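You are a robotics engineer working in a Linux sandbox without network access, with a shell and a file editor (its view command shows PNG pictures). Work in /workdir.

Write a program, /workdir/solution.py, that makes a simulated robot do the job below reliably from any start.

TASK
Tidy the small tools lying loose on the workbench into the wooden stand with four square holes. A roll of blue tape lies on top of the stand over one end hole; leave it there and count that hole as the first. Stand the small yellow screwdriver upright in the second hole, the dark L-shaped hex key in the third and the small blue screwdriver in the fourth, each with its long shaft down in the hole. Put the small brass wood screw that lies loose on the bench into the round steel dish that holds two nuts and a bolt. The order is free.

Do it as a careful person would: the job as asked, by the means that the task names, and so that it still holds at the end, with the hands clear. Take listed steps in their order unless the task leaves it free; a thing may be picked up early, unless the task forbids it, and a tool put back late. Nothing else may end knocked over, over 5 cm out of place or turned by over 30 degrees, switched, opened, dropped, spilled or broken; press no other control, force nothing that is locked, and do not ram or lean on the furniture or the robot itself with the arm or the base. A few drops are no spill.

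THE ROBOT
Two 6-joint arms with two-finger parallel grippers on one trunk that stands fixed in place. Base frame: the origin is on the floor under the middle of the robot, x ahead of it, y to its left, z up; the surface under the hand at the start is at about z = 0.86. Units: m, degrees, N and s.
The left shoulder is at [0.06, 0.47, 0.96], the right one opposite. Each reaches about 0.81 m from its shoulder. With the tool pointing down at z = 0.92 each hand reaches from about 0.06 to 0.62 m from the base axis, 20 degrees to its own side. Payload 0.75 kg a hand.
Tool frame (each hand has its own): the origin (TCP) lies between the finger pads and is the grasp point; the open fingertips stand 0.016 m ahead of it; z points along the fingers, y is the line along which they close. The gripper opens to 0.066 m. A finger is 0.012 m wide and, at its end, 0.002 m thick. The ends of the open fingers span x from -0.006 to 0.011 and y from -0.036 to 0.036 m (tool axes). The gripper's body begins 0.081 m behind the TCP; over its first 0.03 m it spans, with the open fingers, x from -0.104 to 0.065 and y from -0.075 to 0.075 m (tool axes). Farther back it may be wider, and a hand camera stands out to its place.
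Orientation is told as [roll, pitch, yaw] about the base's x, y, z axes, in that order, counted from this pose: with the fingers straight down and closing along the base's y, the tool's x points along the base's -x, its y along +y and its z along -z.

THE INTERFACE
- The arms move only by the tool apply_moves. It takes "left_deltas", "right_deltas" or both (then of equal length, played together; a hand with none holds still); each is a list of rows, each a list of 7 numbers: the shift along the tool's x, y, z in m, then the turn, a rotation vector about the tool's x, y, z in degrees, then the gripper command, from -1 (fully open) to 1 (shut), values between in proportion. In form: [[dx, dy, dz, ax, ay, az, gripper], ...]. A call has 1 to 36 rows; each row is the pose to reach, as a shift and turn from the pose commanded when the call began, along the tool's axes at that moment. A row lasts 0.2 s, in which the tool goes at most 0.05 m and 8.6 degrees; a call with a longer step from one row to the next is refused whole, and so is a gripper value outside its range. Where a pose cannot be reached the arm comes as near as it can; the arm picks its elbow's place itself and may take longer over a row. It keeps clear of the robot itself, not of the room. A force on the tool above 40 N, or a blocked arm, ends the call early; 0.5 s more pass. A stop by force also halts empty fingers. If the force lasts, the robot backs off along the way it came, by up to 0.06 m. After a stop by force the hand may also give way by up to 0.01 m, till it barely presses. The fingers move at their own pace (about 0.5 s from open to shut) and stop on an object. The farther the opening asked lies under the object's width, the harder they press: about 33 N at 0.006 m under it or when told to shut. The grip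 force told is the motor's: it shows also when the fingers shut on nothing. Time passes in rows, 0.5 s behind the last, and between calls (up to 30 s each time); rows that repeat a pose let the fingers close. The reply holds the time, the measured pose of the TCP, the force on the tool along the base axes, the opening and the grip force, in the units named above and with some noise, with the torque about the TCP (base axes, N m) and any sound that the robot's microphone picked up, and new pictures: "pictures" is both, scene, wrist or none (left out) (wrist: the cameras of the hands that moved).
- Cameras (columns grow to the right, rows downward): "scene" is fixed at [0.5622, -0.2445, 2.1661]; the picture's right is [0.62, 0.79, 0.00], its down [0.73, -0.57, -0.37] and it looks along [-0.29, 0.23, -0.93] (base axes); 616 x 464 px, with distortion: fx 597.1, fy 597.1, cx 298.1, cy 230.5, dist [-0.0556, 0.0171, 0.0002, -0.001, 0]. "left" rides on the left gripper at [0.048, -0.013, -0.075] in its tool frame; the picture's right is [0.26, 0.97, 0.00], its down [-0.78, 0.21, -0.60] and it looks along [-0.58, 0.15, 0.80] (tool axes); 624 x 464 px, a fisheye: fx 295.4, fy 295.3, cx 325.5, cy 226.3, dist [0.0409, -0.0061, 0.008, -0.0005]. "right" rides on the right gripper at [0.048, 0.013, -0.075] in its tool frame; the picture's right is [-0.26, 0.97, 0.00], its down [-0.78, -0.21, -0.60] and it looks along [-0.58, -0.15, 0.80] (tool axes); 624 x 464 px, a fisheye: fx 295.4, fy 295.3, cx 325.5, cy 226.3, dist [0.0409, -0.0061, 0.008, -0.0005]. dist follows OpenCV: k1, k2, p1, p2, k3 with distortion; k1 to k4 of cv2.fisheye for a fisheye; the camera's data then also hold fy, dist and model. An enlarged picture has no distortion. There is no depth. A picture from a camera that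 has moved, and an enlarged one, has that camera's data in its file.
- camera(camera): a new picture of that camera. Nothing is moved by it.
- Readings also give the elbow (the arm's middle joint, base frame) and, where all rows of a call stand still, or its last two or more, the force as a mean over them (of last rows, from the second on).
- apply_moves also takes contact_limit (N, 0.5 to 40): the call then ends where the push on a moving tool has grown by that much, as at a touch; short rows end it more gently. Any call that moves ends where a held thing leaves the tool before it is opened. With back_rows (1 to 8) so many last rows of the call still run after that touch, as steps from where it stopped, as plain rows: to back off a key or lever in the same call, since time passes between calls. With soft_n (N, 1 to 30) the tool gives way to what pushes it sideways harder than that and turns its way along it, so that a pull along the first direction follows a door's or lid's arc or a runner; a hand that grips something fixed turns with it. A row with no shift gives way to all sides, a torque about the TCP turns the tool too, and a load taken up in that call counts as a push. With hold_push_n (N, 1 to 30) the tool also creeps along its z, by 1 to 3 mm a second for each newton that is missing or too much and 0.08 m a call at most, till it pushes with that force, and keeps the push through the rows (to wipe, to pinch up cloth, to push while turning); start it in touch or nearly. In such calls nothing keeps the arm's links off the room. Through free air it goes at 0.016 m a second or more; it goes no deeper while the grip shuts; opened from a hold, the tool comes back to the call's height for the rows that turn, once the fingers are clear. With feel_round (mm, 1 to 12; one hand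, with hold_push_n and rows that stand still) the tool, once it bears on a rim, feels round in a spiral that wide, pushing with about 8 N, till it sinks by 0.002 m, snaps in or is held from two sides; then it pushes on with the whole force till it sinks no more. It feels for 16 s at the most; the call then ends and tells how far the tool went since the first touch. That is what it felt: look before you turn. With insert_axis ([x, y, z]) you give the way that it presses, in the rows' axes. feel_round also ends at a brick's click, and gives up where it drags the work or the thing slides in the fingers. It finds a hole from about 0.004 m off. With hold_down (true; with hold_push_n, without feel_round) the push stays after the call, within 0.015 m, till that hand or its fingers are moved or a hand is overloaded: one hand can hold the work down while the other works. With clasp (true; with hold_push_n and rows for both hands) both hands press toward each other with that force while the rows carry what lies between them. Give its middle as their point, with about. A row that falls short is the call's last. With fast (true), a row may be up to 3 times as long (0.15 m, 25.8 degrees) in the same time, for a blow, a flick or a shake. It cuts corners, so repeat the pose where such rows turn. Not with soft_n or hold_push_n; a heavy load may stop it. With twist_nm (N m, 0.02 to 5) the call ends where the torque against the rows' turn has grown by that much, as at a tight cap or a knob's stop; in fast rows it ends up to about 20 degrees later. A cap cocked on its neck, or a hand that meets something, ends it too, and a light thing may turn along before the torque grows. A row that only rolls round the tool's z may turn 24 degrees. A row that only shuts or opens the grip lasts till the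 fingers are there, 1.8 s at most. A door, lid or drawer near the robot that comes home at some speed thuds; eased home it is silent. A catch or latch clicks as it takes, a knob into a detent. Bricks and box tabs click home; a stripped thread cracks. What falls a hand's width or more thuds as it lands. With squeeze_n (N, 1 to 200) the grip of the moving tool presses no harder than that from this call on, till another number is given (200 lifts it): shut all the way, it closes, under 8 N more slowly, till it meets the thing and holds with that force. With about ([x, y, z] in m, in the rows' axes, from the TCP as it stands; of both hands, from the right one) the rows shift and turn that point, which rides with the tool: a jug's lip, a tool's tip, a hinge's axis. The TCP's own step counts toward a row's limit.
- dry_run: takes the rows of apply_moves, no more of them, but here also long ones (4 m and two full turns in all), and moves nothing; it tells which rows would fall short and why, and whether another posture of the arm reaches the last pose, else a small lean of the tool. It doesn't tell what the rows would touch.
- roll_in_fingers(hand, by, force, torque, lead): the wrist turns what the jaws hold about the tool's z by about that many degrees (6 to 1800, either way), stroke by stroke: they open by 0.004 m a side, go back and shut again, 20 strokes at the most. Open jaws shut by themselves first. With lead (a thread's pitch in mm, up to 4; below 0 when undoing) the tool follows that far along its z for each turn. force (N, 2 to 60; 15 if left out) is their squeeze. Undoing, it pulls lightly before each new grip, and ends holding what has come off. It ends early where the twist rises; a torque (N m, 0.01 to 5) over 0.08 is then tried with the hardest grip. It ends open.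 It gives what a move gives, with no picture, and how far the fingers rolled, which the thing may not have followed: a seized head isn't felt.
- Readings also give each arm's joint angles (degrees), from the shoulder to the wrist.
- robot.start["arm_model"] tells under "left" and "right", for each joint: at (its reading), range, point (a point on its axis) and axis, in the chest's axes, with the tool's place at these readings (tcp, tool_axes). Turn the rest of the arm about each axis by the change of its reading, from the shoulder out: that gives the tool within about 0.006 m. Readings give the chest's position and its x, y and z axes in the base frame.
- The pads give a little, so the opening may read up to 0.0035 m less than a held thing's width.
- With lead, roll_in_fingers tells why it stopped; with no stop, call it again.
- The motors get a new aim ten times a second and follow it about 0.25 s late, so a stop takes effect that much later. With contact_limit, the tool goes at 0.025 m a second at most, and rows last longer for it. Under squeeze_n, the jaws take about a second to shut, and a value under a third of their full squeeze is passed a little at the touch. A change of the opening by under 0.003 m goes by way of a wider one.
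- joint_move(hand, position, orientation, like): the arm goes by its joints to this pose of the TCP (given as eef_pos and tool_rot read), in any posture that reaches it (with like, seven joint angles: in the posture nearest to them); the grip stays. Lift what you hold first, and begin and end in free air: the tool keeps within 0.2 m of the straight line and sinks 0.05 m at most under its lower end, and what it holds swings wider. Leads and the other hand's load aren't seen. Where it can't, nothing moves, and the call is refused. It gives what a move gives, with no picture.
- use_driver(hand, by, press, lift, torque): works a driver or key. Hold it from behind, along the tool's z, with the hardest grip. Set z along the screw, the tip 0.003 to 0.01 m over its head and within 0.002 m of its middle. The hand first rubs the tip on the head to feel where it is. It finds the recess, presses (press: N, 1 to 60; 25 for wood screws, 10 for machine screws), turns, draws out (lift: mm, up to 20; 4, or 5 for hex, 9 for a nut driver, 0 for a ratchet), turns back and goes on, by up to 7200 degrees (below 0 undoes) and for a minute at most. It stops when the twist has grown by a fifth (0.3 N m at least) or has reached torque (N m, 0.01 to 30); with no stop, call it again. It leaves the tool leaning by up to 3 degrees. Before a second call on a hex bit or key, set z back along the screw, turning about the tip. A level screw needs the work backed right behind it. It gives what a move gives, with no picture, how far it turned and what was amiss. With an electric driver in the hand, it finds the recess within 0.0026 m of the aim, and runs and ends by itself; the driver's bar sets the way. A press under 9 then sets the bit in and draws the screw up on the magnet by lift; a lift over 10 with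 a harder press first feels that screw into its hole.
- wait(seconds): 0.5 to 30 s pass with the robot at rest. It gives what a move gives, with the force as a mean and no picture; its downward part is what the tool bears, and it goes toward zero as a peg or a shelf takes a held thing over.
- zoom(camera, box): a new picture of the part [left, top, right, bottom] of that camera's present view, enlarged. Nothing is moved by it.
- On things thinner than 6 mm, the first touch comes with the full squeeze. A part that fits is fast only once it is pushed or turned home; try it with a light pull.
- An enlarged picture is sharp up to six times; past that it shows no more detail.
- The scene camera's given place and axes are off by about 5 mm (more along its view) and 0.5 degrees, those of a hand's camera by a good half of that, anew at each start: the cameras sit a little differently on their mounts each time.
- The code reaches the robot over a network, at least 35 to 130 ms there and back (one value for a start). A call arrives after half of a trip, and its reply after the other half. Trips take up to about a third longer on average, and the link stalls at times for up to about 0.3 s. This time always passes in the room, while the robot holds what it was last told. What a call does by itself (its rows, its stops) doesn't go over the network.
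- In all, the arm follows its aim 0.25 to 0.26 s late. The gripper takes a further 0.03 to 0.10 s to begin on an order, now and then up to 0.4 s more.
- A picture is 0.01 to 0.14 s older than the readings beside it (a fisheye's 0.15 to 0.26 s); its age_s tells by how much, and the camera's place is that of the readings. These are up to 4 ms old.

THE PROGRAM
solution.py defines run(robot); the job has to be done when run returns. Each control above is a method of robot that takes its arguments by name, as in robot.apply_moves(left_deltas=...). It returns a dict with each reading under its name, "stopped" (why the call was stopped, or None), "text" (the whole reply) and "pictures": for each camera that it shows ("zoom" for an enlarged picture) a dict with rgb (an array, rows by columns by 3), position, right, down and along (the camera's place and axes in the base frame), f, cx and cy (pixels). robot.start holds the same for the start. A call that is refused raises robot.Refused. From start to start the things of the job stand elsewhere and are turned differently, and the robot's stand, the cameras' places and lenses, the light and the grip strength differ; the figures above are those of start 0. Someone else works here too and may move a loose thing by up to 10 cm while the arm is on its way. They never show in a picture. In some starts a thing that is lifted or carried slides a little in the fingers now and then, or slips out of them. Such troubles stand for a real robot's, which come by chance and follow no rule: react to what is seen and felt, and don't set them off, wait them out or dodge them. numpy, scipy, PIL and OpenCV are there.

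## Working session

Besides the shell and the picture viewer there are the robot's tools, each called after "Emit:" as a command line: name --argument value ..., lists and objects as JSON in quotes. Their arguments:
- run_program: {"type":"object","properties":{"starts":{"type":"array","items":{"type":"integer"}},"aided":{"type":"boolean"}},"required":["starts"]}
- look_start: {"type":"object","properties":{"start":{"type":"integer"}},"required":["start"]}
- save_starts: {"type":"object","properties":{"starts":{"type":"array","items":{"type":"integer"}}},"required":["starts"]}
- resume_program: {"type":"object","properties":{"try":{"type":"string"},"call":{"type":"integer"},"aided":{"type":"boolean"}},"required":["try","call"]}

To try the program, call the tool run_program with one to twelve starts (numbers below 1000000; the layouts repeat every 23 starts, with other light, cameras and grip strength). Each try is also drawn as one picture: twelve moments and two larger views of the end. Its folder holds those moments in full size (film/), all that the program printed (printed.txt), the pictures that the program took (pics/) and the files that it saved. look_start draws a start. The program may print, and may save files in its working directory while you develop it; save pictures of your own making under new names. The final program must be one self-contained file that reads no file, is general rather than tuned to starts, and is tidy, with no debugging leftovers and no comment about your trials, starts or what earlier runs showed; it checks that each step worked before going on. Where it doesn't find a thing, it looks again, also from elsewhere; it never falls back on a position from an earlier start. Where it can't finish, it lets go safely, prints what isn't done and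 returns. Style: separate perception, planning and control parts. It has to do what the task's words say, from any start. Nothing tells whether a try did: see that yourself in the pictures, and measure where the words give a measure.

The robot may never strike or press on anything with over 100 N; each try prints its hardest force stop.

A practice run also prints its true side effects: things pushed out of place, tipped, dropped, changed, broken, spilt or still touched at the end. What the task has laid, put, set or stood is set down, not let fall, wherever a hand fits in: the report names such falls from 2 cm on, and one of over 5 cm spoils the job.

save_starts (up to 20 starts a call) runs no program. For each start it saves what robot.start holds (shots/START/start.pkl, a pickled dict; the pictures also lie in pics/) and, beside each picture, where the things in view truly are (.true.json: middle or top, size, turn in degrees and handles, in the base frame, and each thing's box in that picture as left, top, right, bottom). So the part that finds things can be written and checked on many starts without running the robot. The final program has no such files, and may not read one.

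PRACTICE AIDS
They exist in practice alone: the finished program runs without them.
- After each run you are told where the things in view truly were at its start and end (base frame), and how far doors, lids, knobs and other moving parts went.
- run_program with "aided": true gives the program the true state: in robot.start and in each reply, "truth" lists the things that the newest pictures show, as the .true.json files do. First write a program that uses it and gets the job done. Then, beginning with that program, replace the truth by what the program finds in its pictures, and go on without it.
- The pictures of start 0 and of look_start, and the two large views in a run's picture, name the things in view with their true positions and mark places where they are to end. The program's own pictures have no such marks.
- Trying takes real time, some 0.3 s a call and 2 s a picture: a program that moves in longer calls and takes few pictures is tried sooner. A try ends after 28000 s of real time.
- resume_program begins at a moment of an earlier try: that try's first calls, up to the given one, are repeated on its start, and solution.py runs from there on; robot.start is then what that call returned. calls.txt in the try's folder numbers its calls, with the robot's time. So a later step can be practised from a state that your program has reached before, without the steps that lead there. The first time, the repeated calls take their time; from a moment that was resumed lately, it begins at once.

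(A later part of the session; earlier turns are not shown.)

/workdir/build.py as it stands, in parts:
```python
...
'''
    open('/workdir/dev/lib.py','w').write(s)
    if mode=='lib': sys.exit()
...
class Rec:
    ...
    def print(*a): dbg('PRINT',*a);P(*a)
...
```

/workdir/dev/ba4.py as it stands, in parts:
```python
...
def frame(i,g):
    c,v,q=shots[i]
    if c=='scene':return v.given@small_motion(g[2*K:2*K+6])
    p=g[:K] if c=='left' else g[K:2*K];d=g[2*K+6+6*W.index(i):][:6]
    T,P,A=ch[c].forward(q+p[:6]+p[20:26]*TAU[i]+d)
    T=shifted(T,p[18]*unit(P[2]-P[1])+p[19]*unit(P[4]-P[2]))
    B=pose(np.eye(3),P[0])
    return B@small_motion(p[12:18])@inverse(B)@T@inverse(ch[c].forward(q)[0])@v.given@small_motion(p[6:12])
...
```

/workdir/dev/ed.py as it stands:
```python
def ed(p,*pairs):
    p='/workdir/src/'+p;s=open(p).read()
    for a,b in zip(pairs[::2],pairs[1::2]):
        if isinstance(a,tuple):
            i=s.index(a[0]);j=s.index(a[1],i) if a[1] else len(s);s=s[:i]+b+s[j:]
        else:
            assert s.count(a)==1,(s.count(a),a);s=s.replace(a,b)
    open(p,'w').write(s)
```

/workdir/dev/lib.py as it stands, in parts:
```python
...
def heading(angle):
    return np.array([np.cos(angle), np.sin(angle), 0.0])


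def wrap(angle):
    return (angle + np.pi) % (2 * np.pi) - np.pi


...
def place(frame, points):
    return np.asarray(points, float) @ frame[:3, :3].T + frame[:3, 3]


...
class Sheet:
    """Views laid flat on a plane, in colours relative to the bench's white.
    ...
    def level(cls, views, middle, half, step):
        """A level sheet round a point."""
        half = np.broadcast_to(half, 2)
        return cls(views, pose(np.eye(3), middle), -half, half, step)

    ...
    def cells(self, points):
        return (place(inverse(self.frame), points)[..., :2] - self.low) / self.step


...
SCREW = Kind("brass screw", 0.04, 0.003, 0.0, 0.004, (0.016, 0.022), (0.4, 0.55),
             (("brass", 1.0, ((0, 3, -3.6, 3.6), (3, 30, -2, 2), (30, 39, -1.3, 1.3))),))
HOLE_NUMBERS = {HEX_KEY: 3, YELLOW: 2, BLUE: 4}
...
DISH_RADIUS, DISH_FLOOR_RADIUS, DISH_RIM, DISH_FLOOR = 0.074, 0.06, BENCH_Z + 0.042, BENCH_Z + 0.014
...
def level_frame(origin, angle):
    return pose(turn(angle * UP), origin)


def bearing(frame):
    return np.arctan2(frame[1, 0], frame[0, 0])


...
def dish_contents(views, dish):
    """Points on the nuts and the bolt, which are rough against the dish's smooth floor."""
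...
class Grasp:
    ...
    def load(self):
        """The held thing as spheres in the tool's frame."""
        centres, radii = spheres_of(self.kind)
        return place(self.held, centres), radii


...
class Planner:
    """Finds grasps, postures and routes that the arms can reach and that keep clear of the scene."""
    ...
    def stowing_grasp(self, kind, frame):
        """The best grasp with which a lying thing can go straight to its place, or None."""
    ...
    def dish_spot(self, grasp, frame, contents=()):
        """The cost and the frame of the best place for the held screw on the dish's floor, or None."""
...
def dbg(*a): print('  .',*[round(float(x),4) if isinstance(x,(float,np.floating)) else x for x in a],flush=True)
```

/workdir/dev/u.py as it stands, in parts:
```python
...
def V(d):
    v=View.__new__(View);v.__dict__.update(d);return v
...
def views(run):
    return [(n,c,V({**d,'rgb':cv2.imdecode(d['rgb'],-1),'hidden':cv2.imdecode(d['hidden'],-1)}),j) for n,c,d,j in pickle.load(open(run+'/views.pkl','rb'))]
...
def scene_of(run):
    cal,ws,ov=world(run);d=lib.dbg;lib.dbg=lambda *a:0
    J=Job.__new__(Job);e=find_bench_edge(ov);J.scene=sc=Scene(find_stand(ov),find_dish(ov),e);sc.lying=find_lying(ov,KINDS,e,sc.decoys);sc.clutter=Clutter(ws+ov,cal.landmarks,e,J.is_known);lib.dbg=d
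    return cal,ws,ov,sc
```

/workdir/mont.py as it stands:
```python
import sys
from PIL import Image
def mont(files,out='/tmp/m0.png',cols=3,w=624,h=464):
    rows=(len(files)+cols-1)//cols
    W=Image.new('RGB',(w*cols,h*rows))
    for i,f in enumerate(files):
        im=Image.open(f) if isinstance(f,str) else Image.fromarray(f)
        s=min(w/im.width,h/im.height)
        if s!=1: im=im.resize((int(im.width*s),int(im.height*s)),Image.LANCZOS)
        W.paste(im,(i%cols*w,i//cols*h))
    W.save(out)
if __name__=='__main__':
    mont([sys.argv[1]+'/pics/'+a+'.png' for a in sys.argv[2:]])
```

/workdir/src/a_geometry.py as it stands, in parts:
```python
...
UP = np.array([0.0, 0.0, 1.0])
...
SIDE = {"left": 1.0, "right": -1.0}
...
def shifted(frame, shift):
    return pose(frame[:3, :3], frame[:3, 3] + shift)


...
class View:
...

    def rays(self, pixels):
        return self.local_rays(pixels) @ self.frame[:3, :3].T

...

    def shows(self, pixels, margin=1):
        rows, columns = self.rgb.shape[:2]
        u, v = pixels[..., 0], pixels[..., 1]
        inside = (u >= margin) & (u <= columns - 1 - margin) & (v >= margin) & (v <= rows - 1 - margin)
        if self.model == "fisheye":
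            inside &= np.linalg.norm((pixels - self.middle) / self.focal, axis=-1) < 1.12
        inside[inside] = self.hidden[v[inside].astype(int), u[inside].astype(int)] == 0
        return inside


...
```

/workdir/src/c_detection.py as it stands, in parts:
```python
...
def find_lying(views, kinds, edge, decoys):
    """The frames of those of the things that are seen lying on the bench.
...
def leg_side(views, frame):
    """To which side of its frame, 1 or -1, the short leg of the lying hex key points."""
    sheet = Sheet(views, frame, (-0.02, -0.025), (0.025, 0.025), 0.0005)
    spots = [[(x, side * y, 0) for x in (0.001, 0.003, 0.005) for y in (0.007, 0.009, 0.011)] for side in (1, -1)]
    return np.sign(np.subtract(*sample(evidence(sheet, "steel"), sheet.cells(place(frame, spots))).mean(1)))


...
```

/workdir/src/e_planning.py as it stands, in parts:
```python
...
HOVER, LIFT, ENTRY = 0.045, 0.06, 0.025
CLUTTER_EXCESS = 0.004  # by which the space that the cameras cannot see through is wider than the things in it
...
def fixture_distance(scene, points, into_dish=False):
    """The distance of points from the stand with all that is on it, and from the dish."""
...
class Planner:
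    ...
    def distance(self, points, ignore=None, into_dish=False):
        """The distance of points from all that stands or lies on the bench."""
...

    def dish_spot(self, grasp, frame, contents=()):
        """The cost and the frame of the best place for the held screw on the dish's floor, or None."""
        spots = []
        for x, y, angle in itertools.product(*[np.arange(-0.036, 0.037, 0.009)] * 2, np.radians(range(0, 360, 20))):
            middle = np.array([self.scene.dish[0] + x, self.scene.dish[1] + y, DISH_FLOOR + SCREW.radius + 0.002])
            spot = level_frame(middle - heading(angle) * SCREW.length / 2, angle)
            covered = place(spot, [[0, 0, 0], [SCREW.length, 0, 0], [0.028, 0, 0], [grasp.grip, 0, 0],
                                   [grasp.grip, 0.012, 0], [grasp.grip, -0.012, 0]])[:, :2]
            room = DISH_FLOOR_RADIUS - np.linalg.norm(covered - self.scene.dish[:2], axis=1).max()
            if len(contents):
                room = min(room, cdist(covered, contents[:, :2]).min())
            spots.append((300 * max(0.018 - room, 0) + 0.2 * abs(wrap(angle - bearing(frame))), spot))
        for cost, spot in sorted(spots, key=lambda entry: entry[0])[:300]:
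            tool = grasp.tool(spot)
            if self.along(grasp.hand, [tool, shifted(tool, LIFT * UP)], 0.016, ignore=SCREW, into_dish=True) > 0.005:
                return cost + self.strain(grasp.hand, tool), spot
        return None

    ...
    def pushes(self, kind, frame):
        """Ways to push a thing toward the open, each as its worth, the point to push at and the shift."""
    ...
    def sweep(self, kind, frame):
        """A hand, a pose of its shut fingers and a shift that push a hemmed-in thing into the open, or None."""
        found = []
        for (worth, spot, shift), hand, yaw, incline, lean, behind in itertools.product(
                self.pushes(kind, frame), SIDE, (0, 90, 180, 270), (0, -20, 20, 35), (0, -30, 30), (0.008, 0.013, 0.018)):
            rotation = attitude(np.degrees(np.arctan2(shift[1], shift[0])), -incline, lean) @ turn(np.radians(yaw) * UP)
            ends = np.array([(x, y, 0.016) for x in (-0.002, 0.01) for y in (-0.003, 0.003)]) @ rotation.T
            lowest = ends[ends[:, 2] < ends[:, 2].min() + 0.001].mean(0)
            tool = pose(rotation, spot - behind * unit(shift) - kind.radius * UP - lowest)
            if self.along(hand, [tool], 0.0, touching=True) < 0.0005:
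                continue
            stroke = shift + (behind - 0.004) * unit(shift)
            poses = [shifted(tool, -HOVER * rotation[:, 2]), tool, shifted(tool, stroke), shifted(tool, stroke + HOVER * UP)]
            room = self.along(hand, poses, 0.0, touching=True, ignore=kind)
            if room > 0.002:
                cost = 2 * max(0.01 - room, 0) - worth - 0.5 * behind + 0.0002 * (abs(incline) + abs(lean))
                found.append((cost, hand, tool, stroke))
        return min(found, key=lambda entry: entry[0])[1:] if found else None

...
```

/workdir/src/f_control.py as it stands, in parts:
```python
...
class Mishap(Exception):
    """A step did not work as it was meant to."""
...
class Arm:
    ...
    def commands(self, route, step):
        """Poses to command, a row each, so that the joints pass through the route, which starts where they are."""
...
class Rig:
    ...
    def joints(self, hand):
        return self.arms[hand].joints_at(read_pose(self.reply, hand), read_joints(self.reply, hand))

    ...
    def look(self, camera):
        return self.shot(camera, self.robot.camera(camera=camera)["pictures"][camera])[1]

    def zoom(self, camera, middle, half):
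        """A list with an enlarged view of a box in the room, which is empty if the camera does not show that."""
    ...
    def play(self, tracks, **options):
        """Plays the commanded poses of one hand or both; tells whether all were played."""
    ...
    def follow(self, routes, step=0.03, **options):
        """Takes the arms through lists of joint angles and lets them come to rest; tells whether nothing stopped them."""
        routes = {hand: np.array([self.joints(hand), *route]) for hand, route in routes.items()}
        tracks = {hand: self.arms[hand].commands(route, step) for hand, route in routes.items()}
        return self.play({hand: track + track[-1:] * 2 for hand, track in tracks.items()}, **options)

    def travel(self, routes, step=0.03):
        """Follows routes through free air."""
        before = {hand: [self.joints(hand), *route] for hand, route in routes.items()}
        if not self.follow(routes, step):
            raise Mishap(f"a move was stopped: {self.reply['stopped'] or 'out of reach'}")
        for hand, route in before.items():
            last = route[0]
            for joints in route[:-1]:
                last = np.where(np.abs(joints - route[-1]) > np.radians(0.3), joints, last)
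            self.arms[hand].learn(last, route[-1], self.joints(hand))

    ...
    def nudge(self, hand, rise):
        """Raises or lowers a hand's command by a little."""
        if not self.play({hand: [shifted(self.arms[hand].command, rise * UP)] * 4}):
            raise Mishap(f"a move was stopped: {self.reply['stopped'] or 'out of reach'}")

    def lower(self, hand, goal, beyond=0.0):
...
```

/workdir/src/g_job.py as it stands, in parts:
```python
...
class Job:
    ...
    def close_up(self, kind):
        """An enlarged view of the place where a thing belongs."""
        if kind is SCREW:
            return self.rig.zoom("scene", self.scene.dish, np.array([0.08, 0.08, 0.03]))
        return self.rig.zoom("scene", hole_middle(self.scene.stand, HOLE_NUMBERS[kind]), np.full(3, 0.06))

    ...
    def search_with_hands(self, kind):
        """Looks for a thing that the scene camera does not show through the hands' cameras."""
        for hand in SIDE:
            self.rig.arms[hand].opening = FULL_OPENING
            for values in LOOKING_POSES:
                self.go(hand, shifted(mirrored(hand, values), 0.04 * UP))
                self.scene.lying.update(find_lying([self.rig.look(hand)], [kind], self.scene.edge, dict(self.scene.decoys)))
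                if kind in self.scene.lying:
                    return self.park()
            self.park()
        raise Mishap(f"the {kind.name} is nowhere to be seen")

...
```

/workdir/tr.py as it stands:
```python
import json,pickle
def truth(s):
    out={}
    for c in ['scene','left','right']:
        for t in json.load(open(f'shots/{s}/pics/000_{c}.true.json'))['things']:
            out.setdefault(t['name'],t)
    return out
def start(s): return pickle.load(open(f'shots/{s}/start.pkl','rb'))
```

View /tmp/m0.png

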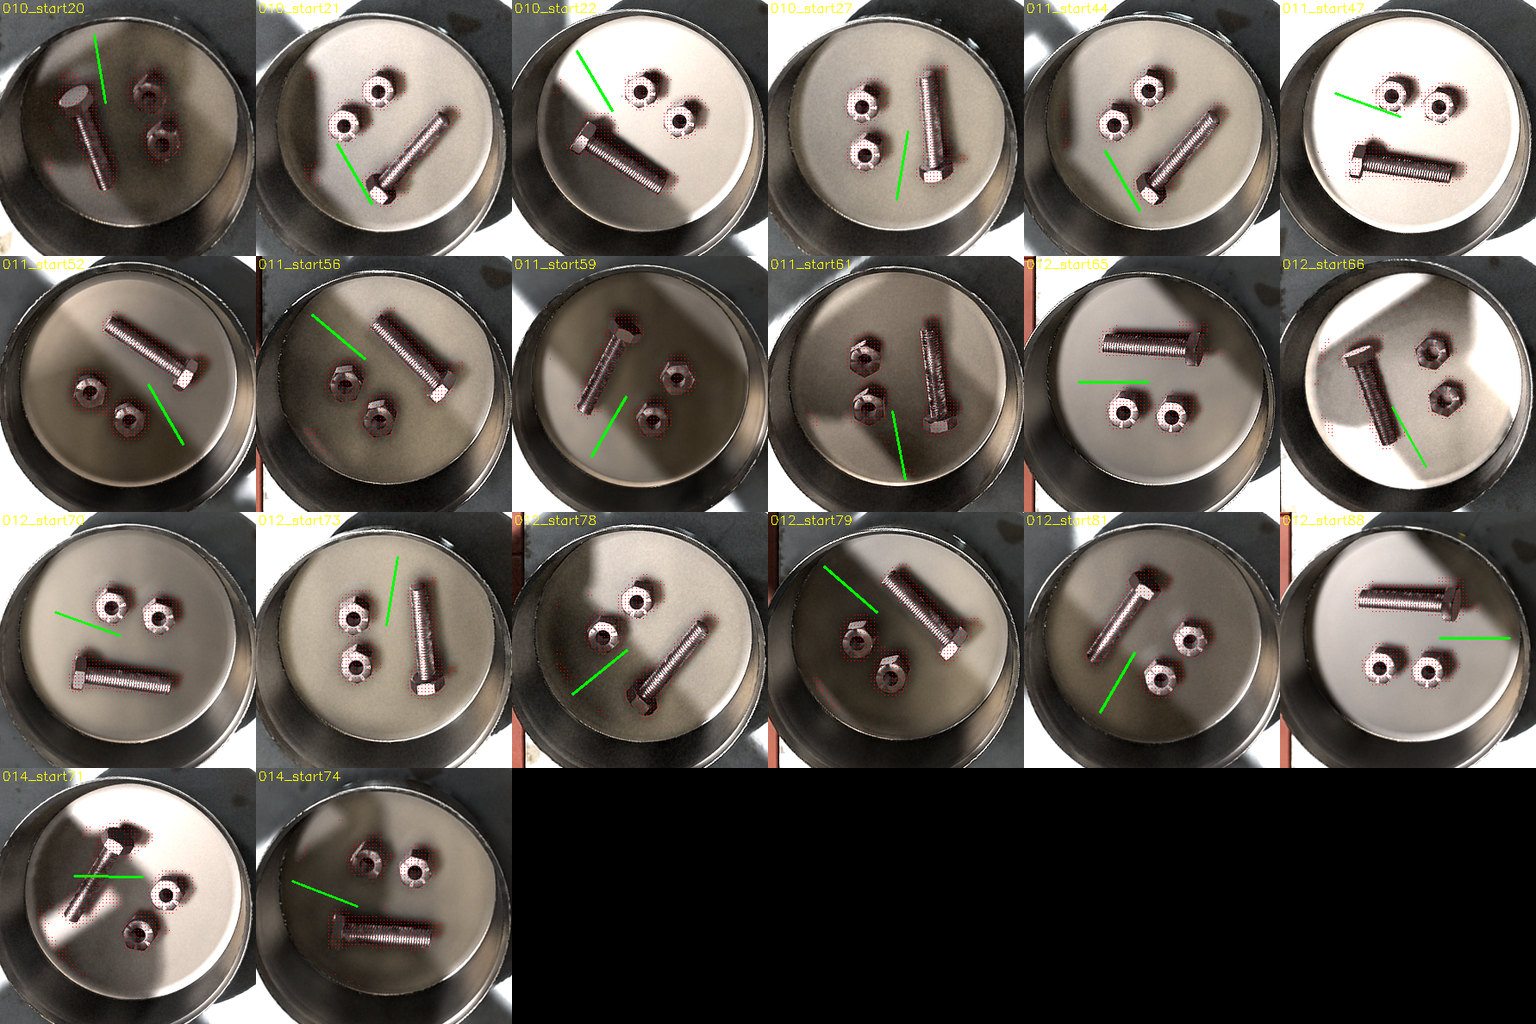

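```bash
cd /workdir && cat > dev/dc2.py <<'EOF'
from u import *
import re
lib.dbg=lambda *a:0
ims=[]
for a in sys.argv[1:]:
    run=glob.glob('/workdir/runs/'+a)[0]
    cal,ws,ov,sc=scene_of(a);d=open(run+'/dbg.txt').read()
    n=int(re.findall(r'\[(\d+)\] grasp brass',d)[-1])+1
    sc.dish=dish=[np.array(b.split(),float) for k,b in re.findall(r'\[(\d+)\] dish [\d.]+ \[(.*?)\]',d) if int(k)<n][-1]
    dd=[x for x in pickle.load(open(run+'/views.pkl','rb')) if x[0]==n][0][2]
    v=V({**dd,'rgb':cv2.imdecode(dd['rgb'],-1),'hidden':cv2.imdecode(dd['hidden'],-1)})
    P=dish_contents([v],dish);S=Sheet.level([v],[*dish[:2],DISH_FLOOR+.006],DISH_RADIUS,.0003);im=np.ascontiguousarray(np.clip(S.rgb*300,0,255).astype(np.uint8))
    for c in S.cells(P): cv2.circle(im,tuple(np.int32(c)),1,(255,0,0),-1)
    sc.lying={SCREW:sc.lying[SCREW]};sc.stowed=set(HOLE_NUMBERS);pl=Planner(cal,sc);g=pl.stowing_grasp(SCREW,sc.lying[SCREW])
    if g:
        t=time.time();c,spot=pl.dish_spot(g,sc.lying[SCREW],P);print(a,c,g.held[:3,0],g.grip,time.time()-t)
        e=S.cells(place(spot,[[0,0,0],[.04,0,0],[g.grip,.011,0],[g.grip,-.011,0]])).astype(int)
        for i in (0,2): cv2.line(im,tuple(e[i]),tuple(e[i+1]),(0,255,0),3)
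    ims.append(im)
mont(ims,cols=min(4,len(ims)),w=380,h=380)
EOF
python dev/dc2.py 014_start71 012_start66
```

```text
014_start71 4.99144389455602 [-1.  0.  0.] 0.016 0.11826634407043457
012_start66 4.104268242303463 [-1.  0.  0.] 0.016 0.06641578674316406
```

View /tmp/m0.png

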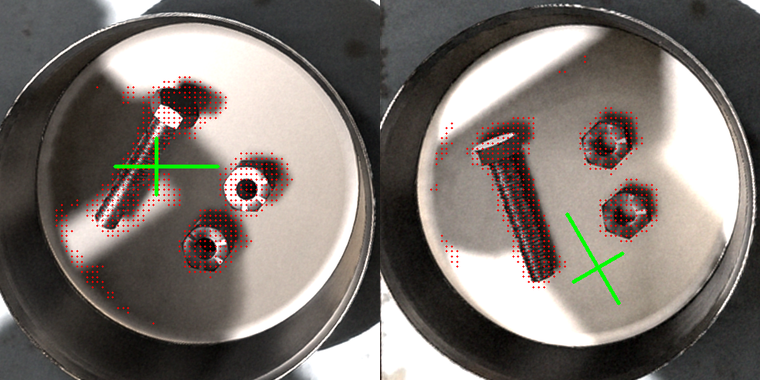

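```bash
cd /workdir && cat > /tmp/e3.py <<'EOF'
import sys;sys.path.insert(0,'/workdir/dev')
from ed import ed
ed('e_planning.py',('    def dish_spot(','        for cost, spot in sorted(spots, key=lambda entry: entry[0])[:300]'),
'''    def dish_spot(self, grasp, frame, contents=()):
        """The cost and the frame of the best place for the held screw on the dish's floor, or None."""
        dish, contents, spots = self.scene.dish[:2], np.reshape(contents, (-1, 3))[:, :2], []
        footprint = ([(x, 0, 0) for x in np.linspace(0, SCREW.length, 6)]
                     + [(grasp.grip, y, 0) for y in (-0.012, -0.006, 0.006, 0.012)])
        for x, y, angle in itertools.product(*[np.arange(-0.036, 0.037, 0.006)] * 2, np.radians(range(0, 360, 20))):
            middle = np.array([*(dish + (x, y)), DISH_FLOOR + SCREW.radius + 0.002])
            spot = level_frame(middle - heading(angle) * SCREW.length / 2, angle)
            covered = place(spot, footprint)[:, :2]
            to_wall = DISH_FLOOR_RADIUS - np.linalg.norm(covered - dish, axis=1).max()
            crowding = np.sqrt(np.exp(-(cdist(covered, contents) / 0.007) ** 2).sum())
            spots.append((0.6 * crowding + 200 * max(0.013 - to_wall, 0) + 0.1 * abs(wrap(angle - bearing(frame))), spot))
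''')
EOF
python /tmp/e3.py && python build.py lib && python dev/dc2.py 014_start71 012_start66 010_start20 010_start21 011_start47 011_start61 012_start78 012_start88
```

```text
014_start71 4.217002753055526 [-1.  0.  0.] 0.016 0.28664064407348633
012_start66 3.528393718162697 [-1.  0.  0.] 0.016 0.2088031768798828
010_start20 3.57721029747874 [-1.  0.  0.] 0.016 0.19779443740844727
010_start21 5.03825911718428 [-0.985  0.     0.174] 0.016 0.38759374618530273
011_start47 3.009551373108694 [1. 0. 0.] 0.016 0.2038743495941162
011_start61 3.4869756698113363 [-1.  0.  0.] 0.016 0.2193901538848877
012_start78 3.065762585677525 [-1.  0.  0.] 0.016 0.2000589370727539
012_start88 3.1571043742707774 [-0.94   0.    -0.342] 0.016 0.21651673316955566
```

View /tmp/m0.png

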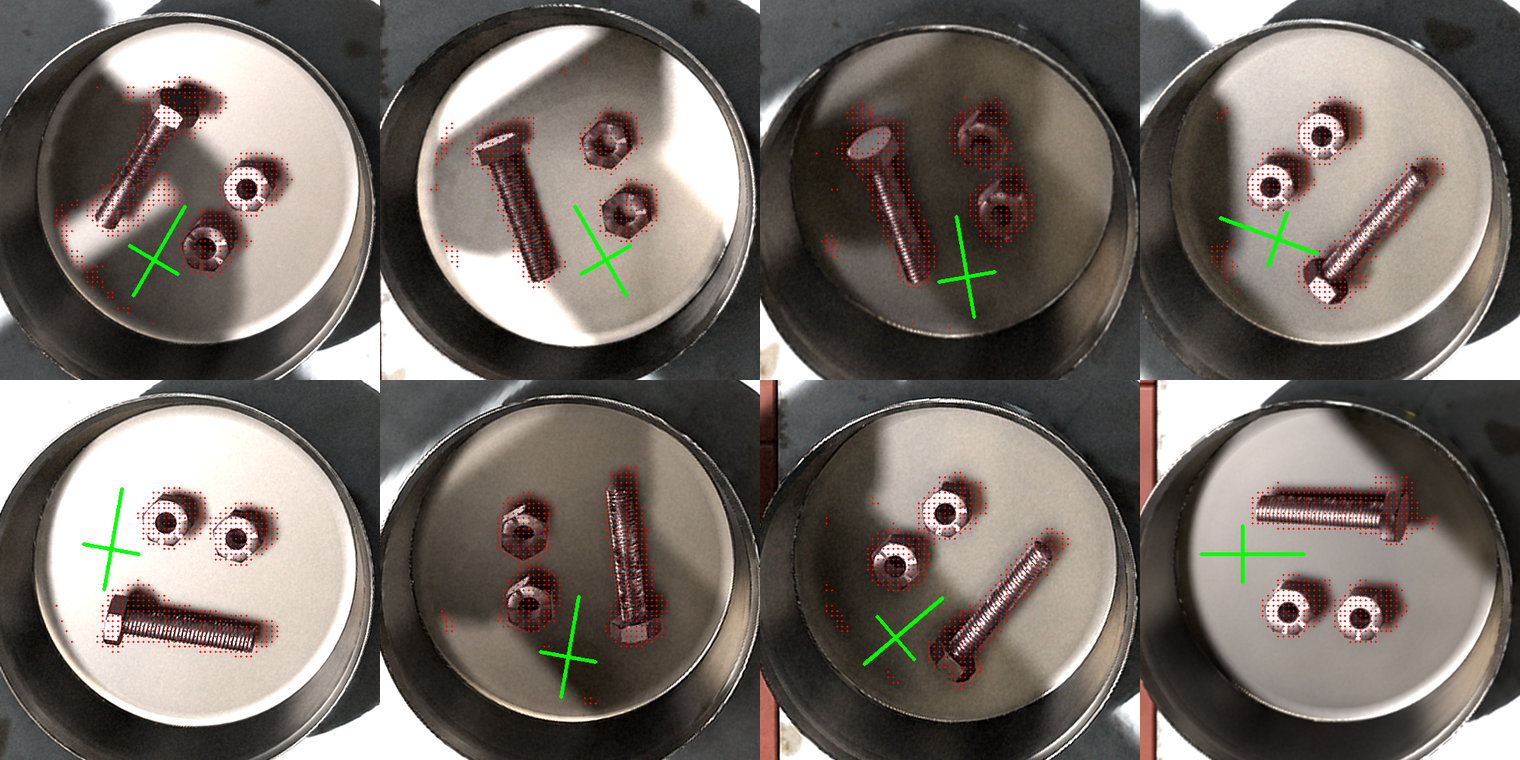

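```bash
cd /workdir && cat > /tmp/e4.py <<'EOF'
import sys;sys.path.insert(0,'/workdir/dev')
from ed import ed
ed('e_planning.py','''        for x, y, angle in itertools.product(*[np.arange(-0.036, 0.037, 0.006)] * 2, np.radians(range(0, 360, 20))):
''','''        offsets = np.arange(-0.036, 0.037, 0.006) if len(contents) else [0.0]
        for x, y, angle in itertools.product(offsets, offsets, np.radians(range(0, 360, 20))):
''','key=lambda entry: entry[0])[:300]:','key=lambda entry: entry[0]):')
EOF
python /tmp/e4.py && python build.py final && cat > dev/lint.py <<'EOF'
import ast,re,collections
s=open('/workdir/solution.py').read();t=ast.parse(s)
words=collections.Counter(re.findall(r'[A-Za-z_]\w*',s))
for n in ast.walk(t):
    if isinstance(n,(ast.FunctionDef,ast.ClassDef)) and words[n.name]<2: print('unused def',n.name)
    if isinstance(n,ast.alias) and words[n.asname or n.name]<2: print('unused import',n.name)
    if isinstance(n,ast.Attribute) and isinstance(n.ctx,ast.Store) and words[n.attr]<2: print('unused attr',n.attr)
    if isinstance(n,ast.FunctionDef):
        st={x.id for x in ast.walk(n) if isinstance(x,ast.Name) and isinstance(x.ctx,ast.Store)}|{a.arg for a in n.args.args}
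        ld={x.id for x in ast.walk(n) if isinstance(x,ast.Name) and isinstance(x.ctx,ast.Load)}
        if st-ld-{'_','self','cls'}: print('unused local',n.name,st-ld-{'_'})
for n in t.body:
    if isinstance(n,ast.Assign):
        for x in ast.walk(n):
            if isinstance(x,ast.Name) and isinstance(x.ctx,ast.Store) and words[x.id]<2: print('unused const',x.id)
for i,l in enumerate(s.split('\n'),1):
    if len(l)>120: print(i,len(l),l)
print(len(s.split('\n')),'lines')
EOF
python dev/lint.py; grep -n "options" src/f_control.py
```

```text
unused def on_level
621 122         values, bare = cv2.split(cv2.warpAffine(small, warp, (span, span), flags=cv2.INTER_LINEAR | cv2.WARP_INVERSE_MAP))
1073 123         distances = [fixture_distance(self.scene, points, into_dish), self.scene.clutter.distance(points) + CLUTTER_EXCESS]
1184 122             spots.append((0.6 * crowding + 200 * max(0.013 - to_wall, 0) + 0.1 * abs(wrap(angle - bearing(frame))), spot))
1192 121         """How much room each part of a thing that lay there would have. The bench's edge hems it in less than things."""
1242 122                 self.pushes(kind, frame), SIDE, (0, 90, 180, 270), (0, -20, 20, 35), (0, -30, 30), (0.008, 0.013, 0.018)):
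1250 125             poses = [shifted(tool, -HOVER * rotation[:, 2]), tool, shifted(tool, stroke), shifted(tool, stroke + HOVER * UP)]
1258 121         """Poses, the best first, from which a free hand's camera sees from the side what the other holds at a target."""
1262 124         for azimuth, (away, rise), pitch in itertools.product(range(30, 121, 15), ((0.26, 0.1), (0.32, 0.12), (0.38, 0.14)),
1425 122         """Takes the arms through lists of joint angles and lets them come to rest; tells whether nothing stopped them."""
1627 124                 self.scene.lying.update(find_lying([self.rig.look(hand)], [kind], self.scene.edge, dict(self.scene.decoys)))
1791 122                 heavy_side = 0 if kind.handle else leg_side(self.rig.zoom("scene", frame[:3, 3], np.full(3, 0.05)), frame)
1877 lines
122:    def play(self, tracks, **options):
136:                self.reply = self.robot.apply_moves(**rows, **options)
153:    def follow(self, routes, step=0.03, **options):
157:        return self.play({hand: track + track[-1:] * 2 for hand, track in tracks.items()}, **options)
```

```bash
cd /workdir && cat > /tmp/e5.py <<'EOF'
import sys;sys.path.insert(0,'/workdir/dev')
from ed import ed
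ed('a_geometry.py',('    def rays(self, pixels):','    def shows('),'')
ed('c_detection.py','''        values, bare = cv2.split(cv2.warpAffine(small, warp, (span, span), flags=cv2.INTER_LINEAR | cv2.WARP_INVERSE_MAP))
''','''        turned = cv2.warpAffine(small, warp, (span, span), flags=cv2.INTER_LINEAR | cv2.WARP_INVERSE_MAP)
        values, bare = cv2.split(turned)
''')
ed('e_planning.py','''        distances = [fixture_distance(self.scene, points, into_dish), self.scene.clutter.distance(points) + CLUTTER_EXCESS]
''','''        distances = [fixture_distance(self.scene, points, into_dish),
                     self.scene.clutter.distance(points) + CLUTTER_EXCESS]
''','''            spots.append((0.6 * crowding + 200 * max(0.013 - to_wall, 0) + 0.1 * abs(wrap(angle - bearing(frame))), spot))
''','''            swing = abs(wrap(angle - bearing(frame)))
            spots.append((0.6 * crowding + 200 * max(0.013 - to_wall, 0) + 0.1 * swing, spot))
''',"How much room each part of a thing that lay there would have. The bench's edge hems it in less than things.",
"How much room each part of a thing would have there. The bench's edge hems it in less than things do.",
'''        for (worth, spot, shift), hand, yaw, incline, lean, behind in itertools.product(
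                self.pushes(kind, frame), SIDE, (0, 90, 180, 270), (0, -20, 20, 35), (0, -30, 30), (0.008, 0.013, 0.018)):
''','''        stances = itertools.product(SIDE, (0, 90, 180, 270), (0, -20, 20, 35), (0, -30, 30), (0.008, 0.013, 0.018))
        for (worth, spot, shift), stance in itertools.product(self.pushes(kind, frame), stances):
            hand, yaw, incline, lean, behind = stance
''','''            poses = [shifted(tool, -HOVER * rotation[:, 2]), tool, shifted(tool, stroke), shifted(tool, stroke + HOVER * UP)]
''','''            poses = [shifted(tool, way) for way in (-HOVER * rotation[:, 2], 0, stroke, stroke + HOVER * UP)]
''',"Poses, the best first, from which a free hand's camera sees from the side what the other holds at a target.",
"Poses, the best first, that give a free hand's camera a side view of what the other holds at a target.",
'''        for azimuth, (away, rise), pitch in itertools.product(range(30, 121, 15), ((0.26, 0.1), (0.32, 0.12), (0.38, 0.14)),
                                                              (45, 30)):
''','''        standoffs = (0.26, 0.1), (0.32, 0.12), (0.38, 0.14)
        for azimuth, (away, rise), pitch in itertools.product(range(30, 121, 15), standoffs, (45, 30)):
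''')
ed('f_control.py','def play(self, tracks, **options):','def play(self, tracks):','(**rows, **options)','(**rows)',
('    def follow(self','            last = route[0]'),'''    def move(self, tracks):
        if not self.play(tracks):
            raise Mishap(f"a move was stopped: {self.reply['stopped'] or 'out of reach'}")

    def travel(self, routes, step=0.03):
        """Takes the arms through lists of joint angles in free air and lets them come to rest."""
        routes = {hand: np.array([self.joints(hand), *route]) for hand, route in routes.items()}
        tracks = {hand: self.arms[hand].commands(route, step) for hand, route in routes.items()}
        self.move({hand: track + track[-1:] * 2 for hand, track in tracks.items()})
        for hand, route in routes.items():
''','''        if not self.play({hand: [shifted(self.arms[hand].command, rise * UP)] * 4}):
            raise Mishap(f"a move was stopped: {self.reply['stopped'] or 'out of reach'}")
''','''        self.move({hand: [shifted(self.arms[hand].command, rise * UP)] * 4})
''')
ed('g_job.py','''                self.scene.lying.update(find_lying([self.rig.look(hand)], [kind], self.scene.edge, dict(self.scene.decoys)))
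                if kind in self.scene.lying:
''','''                scene.lying.update(find_lying([self.rig.look(hand)], [kind], scene.edge, dict(scene.decoys)))
                if kind in scene.lying:
''','''through the hands' cameras."""
''','''through the hands' cameras."""
        scene = self.scene
''','''                heavy_side = 0 if kind.handle else leg_side(self.rig.zoom("scene", frame[:3, 3], np.full(3, 0.05)), frame)
''','''                heavy_side = 0 if kind.handle else leg_side(self.rig.zoom("scene", frame[:3, 3], 0.05), frame)
''','np.full(3, 0.06))','0.06)')
EOF
python /tmp/e5.py && python build.py final && python dev/lint.py && grep -n "\.rays(" solution.py; sed -n '/    def move(self/,/    def straight/p' solution.py; python build.py dev
```

```text
1872 lines
    def move(self, tracks):
        if not self.play(tracks):
            raise Mishap(f"a move was stopped: {self.reply['stopped'] or 'out of reach'}")

    def travel(self, routes, step=0.03):
        """Takes the arms through lists of joint angles in free air and lets them come to rest."""
        routes = {hand: np.array([self.joints(hand), *route]) for hand, route in routes.items()}
        tracks = {hand: self.arms[hand].commands(route, step) for hand, route in routes.items()}
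        self.move({hand: track + track[-1:] * 2 for hand, track in tracks.items()})
        for hand, route in routes.items():
            last = route[0]
            for joints in route[:-1]:
                last = np.where(np.abs(joints - route[-1]) > np.radians(0.3), joints, last)
            self.arms[hand].learn(last, route[-1], self.joints(hand))

    def straight(self, hand, goal):
```

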